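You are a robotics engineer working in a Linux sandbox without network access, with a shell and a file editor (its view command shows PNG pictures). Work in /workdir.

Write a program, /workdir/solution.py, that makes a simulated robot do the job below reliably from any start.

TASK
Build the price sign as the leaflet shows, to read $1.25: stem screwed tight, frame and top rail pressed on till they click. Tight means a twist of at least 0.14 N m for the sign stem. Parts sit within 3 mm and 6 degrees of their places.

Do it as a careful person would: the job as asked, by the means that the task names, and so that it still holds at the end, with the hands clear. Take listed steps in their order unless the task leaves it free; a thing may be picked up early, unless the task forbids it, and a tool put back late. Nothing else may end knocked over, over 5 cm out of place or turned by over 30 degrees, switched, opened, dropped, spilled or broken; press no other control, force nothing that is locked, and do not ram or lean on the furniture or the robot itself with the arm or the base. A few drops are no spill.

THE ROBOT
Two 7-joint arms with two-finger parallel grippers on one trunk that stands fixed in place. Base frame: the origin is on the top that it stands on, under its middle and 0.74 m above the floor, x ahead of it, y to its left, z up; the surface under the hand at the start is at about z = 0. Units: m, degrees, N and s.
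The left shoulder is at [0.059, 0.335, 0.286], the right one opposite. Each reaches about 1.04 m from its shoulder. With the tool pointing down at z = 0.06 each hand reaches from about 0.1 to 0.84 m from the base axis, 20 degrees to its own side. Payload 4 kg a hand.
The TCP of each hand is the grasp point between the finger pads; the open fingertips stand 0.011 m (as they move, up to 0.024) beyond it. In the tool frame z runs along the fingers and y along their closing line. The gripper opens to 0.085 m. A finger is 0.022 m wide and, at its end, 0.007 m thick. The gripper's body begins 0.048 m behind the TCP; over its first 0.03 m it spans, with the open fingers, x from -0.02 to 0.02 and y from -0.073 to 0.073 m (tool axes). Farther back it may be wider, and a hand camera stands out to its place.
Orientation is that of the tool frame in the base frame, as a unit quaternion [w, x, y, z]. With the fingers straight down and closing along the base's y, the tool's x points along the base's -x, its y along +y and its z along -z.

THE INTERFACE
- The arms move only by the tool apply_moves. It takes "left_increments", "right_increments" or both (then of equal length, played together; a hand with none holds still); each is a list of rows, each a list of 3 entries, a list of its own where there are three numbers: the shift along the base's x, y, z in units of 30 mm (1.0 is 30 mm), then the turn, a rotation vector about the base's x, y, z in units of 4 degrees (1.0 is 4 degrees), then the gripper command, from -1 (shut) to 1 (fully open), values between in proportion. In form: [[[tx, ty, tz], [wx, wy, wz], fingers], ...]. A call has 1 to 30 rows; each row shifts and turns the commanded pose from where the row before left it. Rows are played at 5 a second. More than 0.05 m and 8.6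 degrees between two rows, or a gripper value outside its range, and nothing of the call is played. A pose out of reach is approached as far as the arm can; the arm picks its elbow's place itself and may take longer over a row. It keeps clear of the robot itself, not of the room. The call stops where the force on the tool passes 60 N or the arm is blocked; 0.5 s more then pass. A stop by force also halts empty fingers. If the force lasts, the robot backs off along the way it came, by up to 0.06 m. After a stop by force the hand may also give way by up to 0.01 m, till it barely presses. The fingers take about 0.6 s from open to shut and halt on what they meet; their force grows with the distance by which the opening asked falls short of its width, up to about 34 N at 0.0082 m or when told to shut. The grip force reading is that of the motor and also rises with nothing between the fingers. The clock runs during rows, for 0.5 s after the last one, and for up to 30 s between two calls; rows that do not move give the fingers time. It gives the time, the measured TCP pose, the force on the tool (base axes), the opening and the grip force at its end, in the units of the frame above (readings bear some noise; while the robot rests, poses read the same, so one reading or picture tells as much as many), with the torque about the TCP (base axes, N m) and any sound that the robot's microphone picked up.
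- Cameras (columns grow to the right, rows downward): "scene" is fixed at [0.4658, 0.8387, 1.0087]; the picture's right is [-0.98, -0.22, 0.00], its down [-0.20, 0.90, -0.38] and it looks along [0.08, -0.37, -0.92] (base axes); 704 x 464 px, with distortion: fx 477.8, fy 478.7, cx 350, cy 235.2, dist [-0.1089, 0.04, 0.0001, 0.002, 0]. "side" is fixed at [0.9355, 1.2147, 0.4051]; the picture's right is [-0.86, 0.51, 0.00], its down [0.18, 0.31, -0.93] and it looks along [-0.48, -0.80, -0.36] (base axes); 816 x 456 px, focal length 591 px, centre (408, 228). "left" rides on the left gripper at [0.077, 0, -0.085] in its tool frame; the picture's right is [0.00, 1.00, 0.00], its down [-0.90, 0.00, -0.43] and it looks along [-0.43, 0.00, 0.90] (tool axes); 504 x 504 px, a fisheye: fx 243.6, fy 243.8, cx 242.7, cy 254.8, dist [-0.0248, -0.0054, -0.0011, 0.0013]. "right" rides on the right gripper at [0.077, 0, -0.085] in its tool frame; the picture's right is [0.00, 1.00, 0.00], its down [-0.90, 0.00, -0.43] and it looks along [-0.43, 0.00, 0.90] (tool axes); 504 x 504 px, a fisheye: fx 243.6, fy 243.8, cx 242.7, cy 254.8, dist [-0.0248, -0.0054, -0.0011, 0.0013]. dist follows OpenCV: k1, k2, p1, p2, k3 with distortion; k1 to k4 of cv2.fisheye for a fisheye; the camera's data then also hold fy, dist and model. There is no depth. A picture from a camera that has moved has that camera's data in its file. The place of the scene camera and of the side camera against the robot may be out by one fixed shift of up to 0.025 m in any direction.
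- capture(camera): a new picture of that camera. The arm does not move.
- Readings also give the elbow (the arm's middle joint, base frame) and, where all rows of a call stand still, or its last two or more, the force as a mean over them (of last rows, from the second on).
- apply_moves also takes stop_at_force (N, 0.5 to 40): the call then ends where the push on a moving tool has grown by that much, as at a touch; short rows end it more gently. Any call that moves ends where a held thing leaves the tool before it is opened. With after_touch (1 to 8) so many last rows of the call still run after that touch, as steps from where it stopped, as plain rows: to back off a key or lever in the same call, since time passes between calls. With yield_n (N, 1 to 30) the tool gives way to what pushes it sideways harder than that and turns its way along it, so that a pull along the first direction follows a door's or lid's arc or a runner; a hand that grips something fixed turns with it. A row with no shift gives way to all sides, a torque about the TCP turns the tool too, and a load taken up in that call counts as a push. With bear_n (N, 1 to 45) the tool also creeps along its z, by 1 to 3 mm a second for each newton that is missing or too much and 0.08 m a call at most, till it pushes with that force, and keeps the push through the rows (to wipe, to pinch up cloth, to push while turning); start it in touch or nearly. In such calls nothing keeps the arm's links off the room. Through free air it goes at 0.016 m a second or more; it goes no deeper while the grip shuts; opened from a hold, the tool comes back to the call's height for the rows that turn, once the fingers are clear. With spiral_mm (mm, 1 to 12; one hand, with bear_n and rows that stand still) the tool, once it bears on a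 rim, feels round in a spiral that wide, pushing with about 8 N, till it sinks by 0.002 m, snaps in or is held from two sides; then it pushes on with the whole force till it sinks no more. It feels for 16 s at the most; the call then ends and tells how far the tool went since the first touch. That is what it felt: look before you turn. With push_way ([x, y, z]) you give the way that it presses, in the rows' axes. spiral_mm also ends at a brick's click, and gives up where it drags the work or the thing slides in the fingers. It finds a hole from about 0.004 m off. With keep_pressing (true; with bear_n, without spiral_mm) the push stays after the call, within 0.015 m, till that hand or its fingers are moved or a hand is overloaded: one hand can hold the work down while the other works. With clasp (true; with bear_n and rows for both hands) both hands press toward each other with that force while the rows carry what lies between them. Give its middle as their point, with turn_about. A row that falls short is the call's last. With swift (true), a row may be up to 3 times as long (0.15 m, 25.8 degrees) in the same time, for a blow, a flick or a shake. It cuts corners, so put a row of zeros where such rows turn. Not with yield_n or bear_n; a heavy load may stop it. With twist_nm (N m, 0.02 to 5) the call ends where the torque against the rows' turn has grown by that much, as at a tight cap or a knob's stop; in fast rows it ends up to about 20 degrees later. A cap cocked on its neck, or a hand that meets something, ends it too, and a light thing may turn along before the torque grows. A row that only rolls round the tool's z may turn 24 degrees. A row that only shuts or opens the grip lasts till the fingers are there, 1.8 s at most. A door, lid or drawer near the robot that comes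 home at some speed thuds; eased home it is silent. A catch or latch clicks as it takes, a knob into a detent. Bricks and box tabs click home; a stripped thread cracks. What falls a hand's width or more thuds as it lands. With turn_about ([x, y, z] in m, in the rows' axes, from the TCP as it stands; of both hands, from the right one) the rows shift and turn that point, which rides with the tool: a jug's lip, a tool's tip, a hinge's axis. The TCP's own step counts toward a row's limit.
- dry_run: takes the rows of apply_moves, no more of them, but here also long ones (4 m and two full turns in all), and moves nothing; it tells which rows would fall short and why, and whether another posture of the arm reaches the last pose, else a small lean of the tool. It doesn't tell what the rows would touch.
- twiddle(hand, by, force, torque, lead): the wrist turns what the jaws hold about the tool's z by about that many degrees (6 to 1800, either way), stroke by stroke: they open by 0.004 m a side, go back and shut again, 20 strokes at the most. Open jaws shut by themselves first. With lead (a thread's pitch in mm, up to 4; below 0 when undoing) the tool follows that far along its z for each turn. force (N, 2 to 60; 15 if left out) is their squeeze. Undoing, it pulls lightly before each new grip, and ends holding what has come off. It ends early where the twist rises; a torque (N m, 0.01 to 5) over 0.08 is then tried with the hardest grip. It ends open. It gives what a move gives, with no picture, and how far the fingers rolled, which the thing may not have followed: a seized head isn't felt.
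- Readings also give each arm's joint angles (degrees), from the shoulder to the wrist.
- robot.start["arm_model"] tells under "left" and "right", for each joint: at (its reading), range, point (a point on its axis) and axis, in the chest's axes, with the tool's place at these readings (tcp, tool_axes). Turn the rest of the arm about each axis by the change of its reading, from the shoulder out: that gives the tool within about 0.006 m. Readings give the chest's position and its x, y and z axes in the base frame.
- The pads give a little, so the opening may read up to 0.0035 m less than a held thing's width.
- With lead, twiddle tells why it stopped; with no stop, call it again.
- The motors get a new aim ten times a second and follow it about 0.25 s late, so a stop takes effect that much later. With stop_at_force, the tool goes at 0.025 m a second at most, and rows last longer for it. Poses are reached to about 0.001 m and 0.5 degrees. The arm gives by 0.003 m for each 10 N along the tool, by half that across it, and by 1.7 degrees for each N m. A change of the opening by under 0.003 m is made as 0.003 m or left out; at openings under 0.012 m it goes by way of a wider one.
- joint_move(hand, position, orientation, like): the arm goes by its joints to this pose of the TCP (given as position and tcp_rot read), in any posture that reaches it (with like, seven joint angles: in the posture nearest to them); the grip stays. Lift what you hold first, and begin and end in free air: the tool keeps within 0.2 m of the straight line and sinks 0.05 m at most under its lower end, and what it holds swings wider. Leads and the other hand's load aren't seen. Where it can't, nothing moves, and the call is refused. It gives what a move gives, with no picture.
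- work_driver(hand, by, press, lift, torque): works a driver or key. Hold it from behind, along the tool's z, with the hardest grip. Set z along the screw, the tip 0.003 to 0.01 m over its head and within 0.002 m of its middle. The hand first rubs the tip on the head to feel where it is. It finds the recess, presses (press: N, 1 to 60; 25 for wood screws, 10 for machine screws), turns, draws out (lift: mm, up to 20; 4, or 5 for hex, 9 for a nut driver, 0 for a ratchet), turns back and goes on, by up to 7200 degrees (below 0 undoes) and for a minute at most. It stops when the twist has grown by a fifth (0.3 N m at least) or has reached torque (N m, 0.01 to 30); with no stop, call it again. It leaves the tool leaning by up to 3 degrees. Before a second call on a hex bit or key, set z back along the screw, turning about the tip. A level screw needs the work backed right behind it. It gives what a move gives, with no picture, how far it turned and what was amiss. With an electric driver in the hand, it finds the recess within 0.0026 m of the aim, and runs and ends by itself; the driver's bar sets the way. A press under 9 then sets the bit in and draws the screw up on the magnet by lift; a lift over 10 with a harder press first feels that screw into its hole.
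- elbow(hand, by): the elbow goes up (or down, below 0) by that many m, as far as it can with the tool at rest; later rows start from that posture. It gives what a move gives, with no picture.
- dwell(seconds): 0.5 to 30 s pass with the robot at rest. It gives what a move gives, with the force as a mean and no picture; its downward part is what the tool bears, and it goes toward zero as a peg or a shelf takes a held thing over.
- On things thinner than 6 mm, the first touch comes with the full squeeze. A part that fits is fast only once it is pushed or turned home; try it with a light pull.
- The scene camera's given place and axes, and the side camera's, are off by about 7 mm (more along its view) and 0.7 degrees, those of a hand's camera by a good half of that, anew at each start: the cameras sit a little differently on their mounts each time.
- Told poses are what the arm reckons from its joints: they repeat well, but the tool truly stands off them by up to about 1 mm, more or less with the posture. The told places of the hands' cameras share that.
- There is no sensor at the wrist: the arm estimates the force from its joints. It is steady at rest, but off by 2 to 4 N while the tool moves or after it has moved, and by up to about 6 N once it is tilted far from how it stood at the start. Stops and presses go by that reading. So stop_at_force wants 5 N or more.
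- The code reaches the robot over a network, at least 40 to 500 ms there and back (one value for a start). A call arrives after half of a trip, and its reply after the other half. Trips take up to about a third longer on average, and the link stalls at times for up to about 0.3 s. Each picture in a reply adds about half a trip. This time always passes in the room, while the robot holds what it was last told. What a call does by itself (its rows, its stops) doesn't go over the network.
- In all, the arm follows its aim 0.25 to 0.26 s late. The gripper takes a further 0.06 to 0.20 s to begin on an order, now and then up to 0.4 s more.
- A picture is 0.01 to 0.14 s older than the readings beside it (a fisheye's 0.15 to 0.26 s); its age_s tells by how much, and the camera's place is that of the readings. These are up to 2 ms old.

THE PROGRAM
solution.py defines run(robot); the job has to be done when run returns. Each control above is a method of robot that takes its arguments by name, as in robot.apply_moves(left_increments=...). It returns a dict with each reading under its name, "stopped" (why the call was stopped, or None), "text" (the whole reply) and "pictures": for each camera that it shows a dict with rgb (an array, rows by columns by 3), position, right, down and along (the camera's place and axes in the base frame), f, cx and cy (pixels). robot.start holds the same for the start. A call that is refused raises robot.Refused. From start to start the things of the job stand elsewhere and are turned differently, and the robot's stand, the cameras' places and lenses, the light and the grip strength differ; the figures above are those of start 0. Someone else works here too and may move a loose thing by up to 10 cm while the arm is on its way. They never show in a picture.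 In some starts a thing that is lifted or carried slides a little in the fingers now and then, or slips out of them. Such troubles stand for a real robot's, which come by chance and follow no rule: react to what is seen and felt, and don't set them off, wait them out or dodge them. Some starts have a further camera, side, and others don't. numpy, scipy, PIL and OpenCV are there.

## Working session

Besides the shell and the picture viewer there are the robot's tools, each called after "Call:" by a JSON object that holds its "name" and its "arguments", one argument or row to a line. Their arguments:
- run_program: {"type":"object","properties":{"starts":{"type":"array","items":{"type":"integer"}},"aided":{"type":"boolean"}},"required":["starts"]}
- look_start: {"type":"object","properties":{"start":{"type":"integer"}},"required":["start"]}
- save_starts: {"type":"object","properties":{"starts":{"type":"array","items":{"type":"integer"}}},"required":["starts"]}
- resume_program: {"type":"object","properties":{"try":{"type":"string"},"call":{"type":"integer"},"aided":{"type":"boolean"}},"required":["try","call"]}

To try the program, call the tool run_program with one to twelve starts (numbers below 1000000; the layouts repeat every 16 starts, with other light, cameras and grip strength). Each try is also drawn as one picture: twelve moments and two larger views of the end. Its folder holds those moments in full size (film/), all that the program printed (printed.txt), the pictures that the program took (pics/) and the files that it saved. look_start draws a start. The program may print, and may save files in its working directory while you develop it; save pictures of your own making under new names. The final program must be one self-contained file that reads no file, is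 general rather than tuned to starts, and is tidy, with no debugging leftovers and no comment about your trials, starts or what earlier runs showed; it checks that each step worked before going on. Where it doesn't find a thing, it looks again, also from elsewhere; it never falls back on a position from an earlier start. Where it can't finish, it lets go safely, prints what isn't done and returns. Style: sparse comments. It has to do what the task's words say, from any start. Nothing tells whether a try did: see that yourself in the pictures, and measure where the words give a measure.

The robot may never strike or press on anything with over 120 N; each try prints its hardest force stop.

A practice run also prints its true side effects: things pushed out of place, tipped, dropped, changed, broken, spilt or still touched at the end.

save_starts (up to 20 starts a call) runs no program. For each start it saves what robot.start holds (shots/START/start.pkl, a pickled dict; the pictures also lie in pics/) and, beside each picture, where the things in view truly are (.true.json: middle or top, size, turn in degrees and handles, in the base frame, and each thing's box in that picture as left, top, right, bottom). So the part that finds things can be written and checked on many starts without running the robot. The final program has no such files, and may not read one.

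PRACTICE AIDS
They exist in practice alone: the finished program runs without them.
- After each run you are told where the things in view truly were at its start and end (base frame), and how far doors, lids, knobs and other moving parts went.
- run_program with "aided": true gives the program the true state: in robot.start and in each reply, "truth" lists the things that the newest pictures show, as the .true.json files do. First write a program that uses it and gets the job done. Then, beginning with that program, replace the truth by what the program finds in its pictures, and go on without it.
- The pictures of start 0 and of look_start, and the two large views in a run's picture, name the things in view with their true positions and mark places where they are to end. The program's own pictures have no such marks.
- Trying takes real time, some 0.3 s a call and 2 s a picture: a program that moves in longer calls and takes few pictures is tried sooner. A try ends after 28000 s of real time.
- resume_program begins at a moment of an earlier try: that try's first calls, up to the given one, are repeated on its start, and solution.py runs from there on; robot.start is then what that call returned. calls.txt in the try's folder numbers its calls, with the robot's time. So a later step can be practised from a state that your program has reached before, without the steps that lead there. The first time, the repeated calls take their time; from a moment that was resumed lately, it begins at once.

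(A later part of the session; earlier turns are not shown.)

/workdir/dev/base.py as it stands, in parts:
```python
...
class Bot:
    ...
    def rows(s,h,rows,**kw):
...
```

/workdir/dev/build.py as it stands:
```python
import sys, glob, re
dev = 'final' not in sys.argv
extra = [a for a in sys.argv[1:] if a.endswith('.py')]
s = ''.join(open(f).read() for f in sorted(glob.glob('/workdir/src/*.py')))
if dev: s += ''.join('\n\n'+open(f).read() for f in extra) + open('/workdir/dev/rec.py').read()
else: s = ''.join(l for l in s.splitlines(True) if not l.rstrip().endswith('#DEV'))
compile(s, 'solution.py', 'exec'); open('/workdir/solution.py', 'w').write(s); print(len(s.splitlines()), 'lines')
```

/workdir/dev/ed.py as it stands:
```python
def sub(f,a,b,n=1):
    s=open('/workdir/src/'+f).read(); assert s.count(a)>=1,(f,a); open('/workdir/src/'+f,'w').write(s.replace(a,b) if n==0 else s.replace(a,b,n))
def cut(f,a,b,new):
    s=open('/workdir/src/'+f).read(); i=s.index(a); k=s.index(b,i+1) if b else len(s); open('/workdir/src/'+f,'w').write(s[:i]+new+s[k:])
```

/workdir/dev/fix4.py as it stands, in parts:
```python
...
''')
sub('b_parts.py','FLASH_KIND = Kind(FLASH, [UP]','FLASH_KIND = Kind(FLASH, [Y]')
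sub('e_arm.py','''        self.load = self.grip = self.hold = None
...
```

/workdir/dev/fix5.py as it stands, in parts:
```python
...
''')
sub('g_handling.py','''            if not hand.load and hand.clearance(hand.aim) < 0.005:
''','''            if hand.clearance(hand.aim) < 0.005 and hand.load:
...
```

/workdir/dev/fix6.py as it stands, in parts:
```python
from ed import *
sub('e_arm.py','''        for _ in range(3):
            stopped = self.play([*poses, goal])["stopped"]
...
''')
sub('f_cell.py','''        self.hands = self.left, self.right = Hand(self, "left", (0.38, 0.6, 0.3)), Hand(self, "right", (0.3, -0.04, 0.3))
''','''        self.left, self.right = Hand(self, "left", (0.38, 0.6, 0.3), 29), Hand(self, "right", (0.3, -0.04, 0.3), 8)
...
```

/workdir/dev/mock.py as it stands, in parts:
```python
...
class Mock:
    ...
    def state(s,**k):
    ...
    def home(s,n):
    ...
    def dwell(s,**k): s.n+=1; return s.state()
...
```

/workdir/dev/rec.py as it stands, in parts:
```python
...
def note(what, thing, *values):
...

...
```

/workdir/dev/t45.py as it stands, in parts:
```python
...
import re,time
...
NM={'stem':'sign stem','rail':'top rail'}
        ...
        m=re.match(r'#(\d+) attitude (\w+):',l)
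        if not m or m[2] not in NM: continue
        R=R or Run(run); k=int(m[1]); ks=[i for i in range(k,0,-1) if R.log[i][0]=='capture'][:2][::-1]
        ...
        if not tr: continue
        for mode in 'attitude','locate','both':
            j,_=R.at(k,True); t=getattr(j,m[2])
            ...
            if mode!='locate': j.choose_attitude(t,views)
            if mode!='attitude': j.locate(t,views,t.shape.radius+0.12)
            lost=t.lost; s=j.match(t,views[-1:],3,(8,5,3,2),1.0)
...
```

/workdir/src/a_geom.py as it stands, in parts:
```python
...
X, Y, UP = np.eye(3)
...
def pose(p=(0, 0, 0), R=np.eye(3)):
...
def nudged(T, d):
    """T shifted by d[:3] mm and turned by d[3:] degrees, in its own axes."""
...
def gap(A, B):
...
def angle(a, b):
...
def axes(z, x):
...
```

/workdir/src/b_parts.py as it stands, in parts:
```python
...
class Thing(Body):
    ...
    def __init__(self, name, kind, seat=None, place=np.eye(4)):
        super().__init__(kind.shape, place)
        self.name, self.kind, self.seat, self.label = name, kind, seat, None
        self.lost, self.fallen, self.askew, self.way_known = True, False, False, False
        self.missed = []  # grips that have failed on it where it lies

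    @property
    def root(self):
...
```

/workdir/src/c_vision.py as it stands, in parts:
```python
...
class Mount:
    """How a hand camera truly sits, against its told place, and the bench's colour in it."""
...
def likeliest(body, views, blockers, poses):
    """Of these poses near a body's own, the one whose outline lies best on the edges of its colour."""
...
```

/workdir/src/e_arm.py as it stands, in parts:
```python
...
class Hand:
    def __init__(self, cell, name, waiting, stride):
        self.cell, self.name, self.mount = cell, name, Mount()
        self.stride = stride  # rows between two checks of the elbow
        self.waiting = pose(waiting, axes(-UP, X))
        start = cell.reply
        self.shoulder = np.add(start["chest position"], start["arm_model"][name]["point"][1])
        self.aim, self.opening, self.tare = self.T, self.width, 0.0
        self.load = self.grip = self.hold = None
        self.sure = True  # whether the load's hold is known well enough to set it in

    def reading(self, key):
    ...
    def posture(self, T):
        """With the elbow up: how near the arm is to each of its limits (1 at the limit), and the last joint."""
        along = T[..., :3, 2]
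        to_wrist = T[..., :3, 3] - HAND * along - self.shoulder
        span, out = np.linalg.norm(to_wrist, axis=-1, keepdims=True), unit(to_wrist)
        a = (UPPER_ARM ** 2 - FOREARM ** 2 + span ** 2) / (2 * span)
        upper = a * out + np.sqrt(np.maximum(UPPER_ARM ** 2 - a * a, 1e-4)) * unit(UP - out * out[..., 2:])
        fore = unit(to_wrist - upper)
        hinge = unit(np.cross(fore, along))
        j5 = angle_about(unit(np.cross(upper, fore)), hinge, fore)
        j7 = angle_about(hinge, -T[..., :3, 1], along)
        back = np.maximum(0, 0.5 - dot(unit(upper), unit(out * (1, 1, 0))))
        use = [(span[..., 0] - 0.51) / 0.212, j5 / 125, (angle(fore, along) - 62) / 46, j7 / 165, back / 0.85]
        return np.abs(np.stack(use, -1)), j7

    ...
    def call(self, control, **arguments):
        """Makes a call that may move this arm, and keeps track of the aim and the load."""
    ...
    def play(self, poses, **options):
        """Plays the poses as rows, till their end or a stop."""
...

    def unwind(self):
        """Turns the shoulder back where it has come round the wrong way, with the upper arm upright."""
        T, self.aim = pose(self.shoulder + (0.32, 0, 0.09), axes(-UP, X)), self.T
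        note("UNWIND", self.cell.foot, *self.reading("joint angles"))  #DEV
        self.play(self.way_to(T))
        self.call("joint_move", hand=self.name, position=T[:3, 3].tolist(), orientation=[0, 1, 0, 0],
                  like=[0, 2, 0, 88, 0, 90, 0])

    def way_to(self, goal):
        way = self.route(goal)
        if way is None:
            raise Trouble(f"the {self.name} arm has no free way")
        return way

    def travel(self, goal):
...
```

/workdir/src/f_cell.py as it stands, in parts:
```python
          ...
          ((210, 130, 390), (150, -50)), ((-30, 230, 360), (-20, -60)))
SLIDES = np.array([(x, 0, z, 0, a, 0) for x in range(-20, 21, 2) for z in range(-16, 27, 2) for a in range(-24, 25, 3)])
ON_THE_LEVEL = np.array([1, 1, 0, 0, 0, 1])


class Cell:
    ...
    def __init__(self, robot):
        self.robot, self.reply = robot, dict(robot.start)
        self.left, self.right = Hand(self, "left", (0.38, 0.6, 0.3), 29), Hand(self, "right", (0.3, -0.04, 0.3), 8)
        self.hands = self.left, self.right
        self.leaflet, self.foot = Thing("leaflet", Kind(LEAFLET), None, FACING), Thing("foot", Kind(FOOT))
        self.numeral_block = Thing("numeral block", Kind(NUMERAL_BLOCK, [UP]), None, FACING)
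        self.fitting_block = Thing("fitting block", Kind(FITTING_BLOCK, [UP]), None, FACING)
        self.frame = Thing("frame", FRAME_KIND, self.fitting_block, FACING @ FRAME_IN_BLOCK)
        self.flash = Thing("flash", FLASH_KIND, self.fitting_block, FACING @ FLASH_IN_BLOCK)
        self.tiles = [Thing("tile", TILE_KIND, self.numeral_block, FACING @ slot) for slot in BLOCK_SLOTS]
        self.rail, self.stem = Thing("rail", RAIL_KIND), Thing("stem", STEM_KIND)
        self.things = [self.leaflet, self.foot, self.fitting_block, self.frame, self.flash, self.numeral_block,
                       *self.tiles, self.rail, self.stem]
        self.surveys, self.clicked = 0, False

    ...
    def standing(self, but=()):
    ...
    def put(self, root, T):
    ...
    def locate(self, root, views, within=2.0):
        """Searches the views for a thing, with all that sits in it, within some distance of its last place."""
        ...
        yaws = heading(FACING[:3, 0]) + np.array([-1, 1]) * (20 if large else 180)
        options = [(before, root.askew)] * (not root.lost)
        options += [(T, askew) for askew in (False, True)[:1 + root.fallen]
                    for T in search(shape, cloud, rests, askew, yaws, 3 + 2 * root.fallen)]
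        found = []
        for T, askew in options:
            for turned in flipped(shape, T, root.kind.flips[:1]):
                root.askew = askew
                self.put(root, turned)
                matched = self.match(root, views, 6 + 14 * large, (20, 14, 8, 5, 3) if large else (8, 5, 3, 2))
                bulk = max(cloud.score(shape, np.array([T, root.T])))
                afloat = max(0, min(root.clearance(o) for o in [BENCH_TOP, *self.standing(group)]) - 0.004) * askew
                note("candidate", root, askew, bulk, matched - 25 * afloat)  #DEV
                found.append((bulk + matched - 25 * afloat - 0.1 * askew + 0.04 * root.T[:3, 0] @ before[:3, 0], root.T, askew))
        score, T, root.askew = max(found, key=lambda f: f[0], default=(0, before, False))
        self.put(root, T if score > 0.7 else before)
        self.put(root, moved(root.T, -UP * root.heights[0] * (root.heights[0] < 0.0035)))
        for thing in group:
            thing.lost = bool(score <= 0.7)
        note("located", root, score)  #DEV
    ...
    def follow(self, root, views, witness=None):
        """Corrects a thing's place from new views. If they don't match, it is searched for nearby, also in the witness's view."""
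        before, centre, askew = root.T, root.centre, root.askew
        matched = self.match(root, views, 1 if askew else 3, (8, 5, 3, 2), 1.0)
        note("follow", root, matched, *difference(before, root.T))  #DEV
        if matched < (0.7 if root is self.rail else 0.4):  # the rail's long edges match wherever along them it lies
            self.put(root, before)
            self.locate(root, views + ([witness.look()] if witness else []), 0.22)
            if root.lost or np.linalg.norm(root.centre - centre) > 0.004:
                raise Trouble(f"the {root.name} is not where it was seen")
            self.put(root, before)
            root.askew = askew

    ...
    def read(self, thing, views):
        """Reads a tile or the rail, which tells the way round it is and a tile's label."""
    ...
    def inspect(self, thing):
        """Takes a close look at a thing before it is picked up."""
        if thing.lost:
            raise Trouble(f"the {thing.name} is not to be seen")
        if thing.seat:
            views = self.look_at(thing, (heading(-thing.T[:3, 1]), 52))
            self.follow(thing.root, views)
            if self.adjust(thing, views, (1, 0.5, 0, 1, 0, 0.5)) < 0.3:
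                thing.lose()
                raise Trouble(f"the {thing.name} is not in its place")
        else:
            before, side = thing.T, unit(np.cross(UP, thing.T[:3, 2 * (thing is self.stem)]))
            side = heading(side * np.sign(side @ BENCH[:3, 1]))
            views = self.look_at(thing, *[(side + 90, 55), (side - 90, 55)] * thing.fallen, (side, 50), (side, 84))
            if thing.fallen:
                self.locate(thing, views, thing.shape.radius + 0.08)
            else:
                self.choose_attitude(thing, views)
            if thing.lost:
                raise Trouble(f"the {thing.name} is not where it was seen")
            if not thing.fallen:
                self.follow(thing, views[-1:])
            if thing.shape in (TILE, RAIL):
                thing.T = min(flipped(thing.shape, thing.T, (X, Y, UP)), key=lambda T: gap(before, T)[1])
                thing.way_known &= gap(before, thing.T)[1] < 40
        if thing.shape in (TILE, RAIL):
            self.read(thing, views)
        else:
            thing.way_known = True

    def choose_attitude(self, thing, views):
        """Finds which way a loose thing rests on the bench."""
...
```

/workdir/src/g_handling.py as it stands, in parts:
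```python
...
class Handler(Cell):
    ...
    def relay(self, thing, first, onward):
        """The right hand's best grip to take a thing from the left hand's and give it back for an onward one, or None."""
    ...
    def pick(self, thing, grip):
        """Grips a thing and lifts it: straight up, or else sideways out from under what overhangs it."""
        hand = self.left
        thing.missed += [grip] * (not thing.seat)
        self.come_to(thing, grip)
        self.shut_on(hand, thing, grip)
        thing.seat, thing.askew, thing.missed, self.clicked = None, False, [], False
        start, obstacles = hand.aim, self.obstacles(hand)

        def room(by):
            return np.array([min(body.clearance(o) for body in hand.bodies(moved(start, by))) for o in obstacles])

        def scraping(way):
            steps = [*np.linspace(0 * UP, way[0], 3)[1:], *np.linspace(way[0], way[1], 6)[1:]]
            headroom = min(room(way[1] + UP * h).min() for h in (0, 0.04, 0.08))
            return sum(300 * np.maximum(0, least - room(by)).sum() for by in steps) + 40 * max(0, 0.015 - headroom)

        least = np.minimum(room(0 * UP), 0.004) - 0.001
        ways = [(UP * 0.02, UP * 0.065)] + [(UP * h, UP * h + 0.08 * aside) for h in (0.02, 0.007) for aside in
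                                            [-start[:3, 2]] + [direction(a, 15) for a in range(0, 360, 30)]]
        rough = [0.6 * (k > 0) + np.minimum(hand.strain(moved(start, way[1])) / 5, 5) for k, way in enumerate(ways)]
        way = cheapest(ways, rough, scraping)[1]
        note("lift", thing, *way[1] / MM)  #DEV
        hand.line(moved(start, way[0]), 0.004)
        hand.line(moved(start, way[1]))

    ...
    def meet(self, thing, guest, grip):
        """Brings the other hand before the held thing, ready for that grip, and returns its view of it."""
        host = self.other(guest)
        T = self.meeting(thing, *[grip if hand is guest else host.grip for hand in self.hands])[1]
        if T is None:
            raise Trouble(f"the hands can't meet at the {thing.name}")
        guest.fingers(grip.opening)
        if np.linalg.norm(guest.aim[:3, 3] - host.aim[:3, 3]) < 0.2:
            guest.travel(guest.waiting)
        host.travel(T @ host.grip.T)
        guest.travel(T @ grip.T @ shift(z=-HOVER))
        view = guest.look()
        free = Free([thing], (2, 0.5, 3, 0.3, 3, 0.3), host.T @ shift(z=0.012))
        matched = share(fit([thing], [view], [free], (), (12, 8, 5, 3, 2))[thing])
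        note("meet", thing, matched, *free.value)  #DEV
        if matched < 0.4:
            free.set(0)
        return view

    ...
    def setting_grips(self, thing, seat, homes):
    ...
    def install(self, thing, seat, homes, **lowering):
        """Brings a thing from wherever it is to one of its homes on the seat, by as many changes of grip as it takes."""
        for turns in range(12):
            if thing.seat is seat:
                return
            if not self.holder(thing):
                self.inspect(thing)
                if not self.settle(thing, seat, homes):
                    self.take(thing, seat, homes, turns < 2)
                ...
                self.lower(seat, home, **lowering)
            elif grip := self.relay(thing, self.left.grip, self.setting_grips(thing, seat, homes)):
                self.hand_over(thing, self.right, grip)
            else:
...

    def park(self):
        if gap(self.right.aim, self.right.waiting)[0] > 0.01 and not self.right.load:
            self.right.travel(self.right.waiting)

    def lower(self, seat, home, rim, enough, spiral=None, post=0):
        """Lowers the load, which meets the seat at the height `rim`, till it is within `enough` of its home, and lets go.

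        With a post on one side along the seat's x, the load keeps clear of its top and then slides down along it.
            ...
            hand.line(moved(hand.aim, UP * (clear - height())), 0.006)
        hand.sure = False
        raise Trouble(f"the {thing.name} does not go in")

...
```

```bash
cd /workdir/dev; export OMP_NUM_THREADS=1; grep -h "^02" /tmp/o1 /tmp/o2 | grep -E "\[ ?-?[0-9]{2}| -?[0-9]{2}\.[0-9]|LOST" | cut -c1-170; cat > fix7.py <<'E'
from ed import *
sub('f_cell.py','''        if matched < (0.7 if root is self.rail else 0.4):  # the rail's long edges match wherever along them it lies
''','''        if matched < 0.4:
''')
sub('f_cell.py','''            if thing.fallen:
                self.locate(thing, views, thing.shape.radius + 0.08)
            else:
                self.choose_attitude(thing, views)
''','''            if not thing.fallen:
                self.choose_attitude(thing, views)
            self.locate(thing, views, thing.shape.radius + 0.1)
''')
sub('f_cell.py','''SLIDES = np.array([(x, 0, z, 0, a, 0) for x in range(-20, 21, 2) for z in range(-16, 27, 2) for a in range(-24, 25, 3)])
''','''SLIDES = np.array([(x, 0, z, 0, a, 0) for x in range(-20, 21, 2) for z in range(-16, 27, 2) for a in range(-24, 25, 3)]
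                  + [(x, 0, 0, 0, a, 0) for x in range(-100, 101, 2) for a in (-3, 0, 3)])
''')
sub('f_cell.py','''        self.left, self.right = Hand(self, "left", (0.38, 0.6, 0.3), 29), Hand(self, "right", (0.3, -0.04, 0.3), 8)
        self.hands = self.left, self.right
''','''        self.left = Hand(self, "left", (0.38, 0.6, 0.3), (0.38, 0.335, 0.376), [0, 2, 0, 88, 0, 90, 0], stride=29, roll=125)
        self.right = Hand(self, "right", (0.3, -0.04, 0.3), (0.3, -0.04, 0.3), [80, 11, 36, 98, -6, 73, -44], stride=6, roll=80)
        self.hands = self.left, self.right
''')
sub('e_arm.py','''    def __init__(self, cell, name, waiting, stride):
        self.cell, self.name, self.mount = cell, name, Mount()
        self.stride = stride  # rows between two checks of the elbow
        self.waiting = pose(waiting, axes(-UP, X))
''','''    """An arm, with a place to wait at and a home where it takes up its usual joint angles.

    Its elbow is checked every `stride` rows. Its forearm rolls at most `roll` degrees the way that draws the elbow right.
    """

    def __init__(self, cell, name, waiting, home, joints, stride, roll):
        self.cell, self.name, self.mount = cell, name, Mount()
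        self.waiting, self.home = pose([waiting, home], axes(-UP, X))
        self.joints, self.stride, self.roll = joints, stride, roll
''')
sub('e_arm.py','''        use = [(span[..., 0] - 0.51) / 0.212, j5 / 125, (angle(fore, along) - 62) / 46, j7 / 165, back / 0.85]
''','''        use = [(span[..., 0] - 0.51) / 0.212, j5 / np.where(j5 > 0, self.roll, 125), (angle(fore, along) - 62) / 46,
               j7 / 165, back / 0.85]
''')
cut('e_arm.py','''    def unwind(self):''','''    def way_to''','''    def unwind(self):
        """Gives the arm its usual posture again, where the upper arm stands upright and the hand hardly swings."""
        self.aim = self.T
        note("UNWIND " + self.name, self.cell.foot, *self.reading("joint angles"))  #DEV
        if gap(self.aim, self.home)[0] > 0.01:
            self.play(self.way_to(self.home))
        self.call("joint_move", hand=self.name, position=self.home[:3, 3].tolist(), orientation=[0, 1, 0, 0], like=self.joints)

''')
sub('g_handling.py','''            self.right.travel(self.right.waiting)

''','''            self.right.travel(self.right.waiting)
            if self.right.reading("joint angles")[2] < 25:  # from there the elbow would drift toward the wall
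                self.right.unwind()

''')
sub('g_handling.py','''            elif grip := self.relay(thing, self.left.grip, self.setting_grips(thing, seat, homes)):
''','''            elif thing.refusals < 2 and (grip := self.relay(thing, self.left.grip, self.setting_grips(thing, seat, homes))):
''')
sub('g_handling.py','''        hand.sure = False
        raise''','''        hand.sure, thing.refusals = False, thing.refusals + 1
        raise''')
sub('g_handling.py','''        thing.seat, thing.askew, thing.missed, self.clicked = None, False, [], False
''','''        thing.seat, thing.askew, thing.missed, thing.refusals, self.clicked = None, False, [], 0, False
''')
sub('b_parts.py','''        self.missed = []  # grips that have failed on it where it lies
''','''        self.missed = []  # grips that have failed on it where it lies
        self.refusals = 0  # how often it has not gone in since it was picked up
''')
E
python fix7.py; grep -n "joint_move" -A8 mock.py | head -20; grep -n "joint angles" mock.py
```

```text
021_start13 365 rail | attitude  0.58 [-72.7 -24.    0. ] 19 | locate  1.00 [0.4 0.9 0. ] 19 | both  1.00 [0.4 0.9 0. ] 19
021_start24 231 rail | attitude  0.03 [ 49.7 -48.1  -3. ] 45 | locate  0.33 [-0.2  2.8  0. ] 46 | both  0.33 [-0.2  2.8  0. ] 46
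023_start11 264 rail | attitude  0.55 [-72.1  -7.5   0. ] -174 | locate  0.91 [0.2 0.  0. ] -174 | both  0.91 [0.2 0.  0. ] -174
023_start11 279 rail | attitude  1.00 [ 0.1  0.6 -0. ] -174 | locate  0.75 [36.9  4.4  0. ] -174 | both  1.00 [ 0.1  0.6 -0. ] -174
023_start17 275 rail | attitude  0.65 [52.8 20.8  0. ] 23 | locate  0.98 [-0.  -1.4  0. ] 23 | both  0.84 [14.6  4.8  0. ] 23
023_start17 299 rail | attitude  0.66 [52.4 12.7  0. ] 15 | locate  0.98 [ 0.3 -1.4  0. ] 15 | both  0.98 [ 0.3 -1.4  0. ] 15
023_start17 324 rail | attitude  0.59 [48.  10.8  0. ] 15 | locate  0.87 [ 1.  -1.7  0. ] 15 | both  0.88 [ 1.  -1.7  0. ] 15
023_start17 346 rail | attitude  0.63 [42.8 10.2  0. ] 15 | locate  0.89 [ 0.3 -1.3  0. ] 15 | both  0.89 [ 0.3 -1.3 -0. ] 15
023_start17 368 rail | attitude  0.70 [37.1  8.7  0. ] 15 | locate  0.94 [ 0.2 -1.3  0. ] 15 | both  0.94 [ 0.2 -1.3  0. ] 15
023_start17 391 rail | attitude  0.72 [30.2  7.   0. ] 15 | locate  0.91 [-0.4 -1.2  0. ] 15 | both  0.91 [-0.4 -1.2  0. ] 15
023_start17 416 rail | attitude  0.65 [24.7  5.4  0. ] 15 | locate  0.78 [ 0.3 -1.  -0. ] 15 | both  0.78 [ 0.3 -1.   0. ] 15
023_start17 440 rail | attitude  0.76 [20.7  3.6  0. ] 15 | locate  0.93 [ 0.4 -1.9  0. ] 15 | both  0.92 [ 0.4 -1.9  0. ] 15
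023_start23 248 rail | attitude  1.00 [-0.2  0.1  0. ] 15 | locate  0.85 [17.1  4.6 -0. ] 15 | both  1.00 [-0.2  0.1  0. ] 15
22:        for h,T in s.T.items(): r.update({h+'_position':T[:3,3],h+'_tcp_rot':np.roll(Rotation.from_matrix(T[:3,:3]).as_quat(),1),h+'_width':s.w[h],h+'_force':[0,0,0],h+'_joint angles':[0]*7,h+'_moment':[0,0,k.get('mz',0)]})
```

```bash
cd /workdir/dev; export OMP_NUM_THREADS=1; grep -n "def likeliest" -A22 ../src/c_vision.py; sed -n 98,106p mock.py
```

```text
221:def likeliest(body, views, blockers, poses):
222-    """Of these poses near a body's own, the one whose outline lies best on the edges of its colour."""
223-    scores = np.zeros(len(poses))
224-    for view in views:
225-        points, _, _, normal = (a[::2] for a in outline(body, view, blockers))
226-        if len(points) > 8:
227-            uv = view.project((poses[:, :3, :3] @ points.T + poses[:, :3, 3:]).transpose(0, 2, 1))
228-            drop, contrast = (sample(image, uv - 2 * normal) - sample(image, uv + 2 * normal)
229-                              for image in (view.mask(body.shape.colour), view.rgb))
230-            contrast = np.linalg.norm(contrast, axis=2)
231-            scores += (drop + 0.5 * contrast / (contrast + 20)).mean(1)
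232-    return poses[scores.argmax()]
233-
234-
235-def share(*matches, unseen=0.0):
236-    """The share of the points that match, leaning toward `unseen` where few are in view."""
237-    return (sum(map(np.sum, matches)) + 8 * unseen) / (sum(map(len, matches)) + 8)
        s.t+=.7; return s.state(stopped=stopped,**extra)
    def twiddle(s,hand,**k):
        s.n+=1; b=s.B['stem']; z=b.T[2,3]-.02; b.T=moved(b.T,-UP*min(z,.0025)); s.T[hand]=moved(s.T[hand],-UP*min(z,.0025)); s.w[hand]=.036; s.t+=50
        return s.state(stopped='the twist at the wrist rose' if z<.0026 else None,**{'fingers rolled':min(z,.0025)*288000})
    def elbow(s,**k): s.n+=1; return s.state()
    def dwell(s,**k): s.n+=1; return s.state()
    def capture(s,camera):
        s.n+=1; s.pics+=1; C=s.T[camera]@CAMERA; p={**s.start['pictures'][camera],'position':C[:3,3],'right':C[:3,0],'down':C[:3,1],'along':C[:3,2],'rgb':np.zeros((504,504,3),np.uint8)}
        v=View(p,.05,Mount()); v.mount.T=s.err[camera]; C=v.T; uv=np.indices((504,504))[::-1].reshape(2,-1).T+s.rng.uniform(-.4,.4,(504*504,2)); rays=v.rays(uv); eye=C[:3,3]
```

```bash
cd /workdir/dev; export OMP_NUM_THREADS=1; cat > fix8.py <<'E'
from ed import *
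sub('f_cell.py','''SLIDES = np.array([(x, 0, z, 0, a, 0) for x in range(-20, 21, 2) for z in range(-16, 27, 2) for a in range(-24, 25, 3)]
                  + [(x, 0, 0, 0, a, 0) for x in range(-100, 101, 2) for a in (-3, 0, 3)])
''','''LENGTHWISE = np.array([(x, 0, 0, 0, 0, 0) for x in range(-100, 101, 2)])
SLIDES = np.r_[[(x, 0, z, 0, a, 0) for x in range(-20, 21, 2) for z in range(-16, 27, 2) for a in range(-24, 25, 3)], LENGTHWISE]
''')
sub('f_cell.py','''                self.put(root, turned)
''','''                self.put(root, turned)
                if root is self.rail:  # its long edges match wherever along them it lies
                    root.T = likeliest(root, views, self.standing(group), nudged(turned, LENGTHWISE))
''')
s=open('mock.py').read()
s=s.replace("    def dwell(","    def joint_move(s,**k): s.n+=1; return s.state()\n    def dwell(",1); open('mock.py','w').write(s)
s=open('t45.py').read()
s=s.replace("for mode in 'attitude','locate','both':","for mode in 'locate','both':").replace("if not m or m[2] not in NM","if not m or m[2]!='rail'").replace("radius+0.12","radius+0.1"); open('t45.py','w').write(s)
E
python fix8.py; (python t45.py $(ls ../runs | grep -E "^02[01]") > /tmp/o1 2>&1 &  python t45.py $(ls ../runs | grep -E "^023") > /tmp/o2 2>&1; wait); grep -h "^02" /tmp/o1 /tmp/o2 | wc -l; grep -h "^02" /tmp/o1 /tmp/o2 | grep -E "\[ ?-?[0-9]{2}| -?[0-9]{2}\.[0-9]|[\[ ]-?[3-9]\.|LOST" | cut -c1-170; tail -2 /tmp/o1
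```

```text
45
021_start24 231 rail | locate  0.20 [-0.2  3.   0. ] 46 | both  0.20 [-0.2  3.   0. ] 46
   located rail 1.65
021_start38 222 rail | locate  0.97 [0.6 0.7 0. ] 58 | both  0.97 [0.6 0.7 0. ] 58
```

```bash
cd /workdir/dev; export OMP_NUM_THREADS=1; (timeout 550 python mock.py 6 2>&1 | tail -4; timeout 250 python mock.py 1,slide:rail:0.05 2>&1 | tail -4) & (timeout 550 python mock.py 10,slip:flash:0.1 2>&1 | tail -6;  timeout 250 python mock.py 2 2>&1 | tail -4); wait; cd ..; python dev/build.py
```

```text
== 6
  MOCK BUMP left rail 298
The sign is built.
   OK [] calls 338 pics 76 sim 682 cpu 123
== 10,slip:flash:0.1
  MOCK BUMP left rail 303
  MOCK dropped flash [0.65 0.71 0.  ] [-0.  1.  0.]
Trouble: the flash slipped out of the fingers
The sign is built.
   OK [] calls 402 pics 88 sim 810 cpu 146
  MOCK slid rail [-5.7  6.   0.9]
  MOCK BUMP left rail 328
The sign is built.
   OK [] calls 368 pics 81 sim 736 cpu 127
== 2
  MOCK BUMP left rail 303
The sign is built.
   OK [] calls 344 pics 76 sim 679 cpu 110
2005 lines
```

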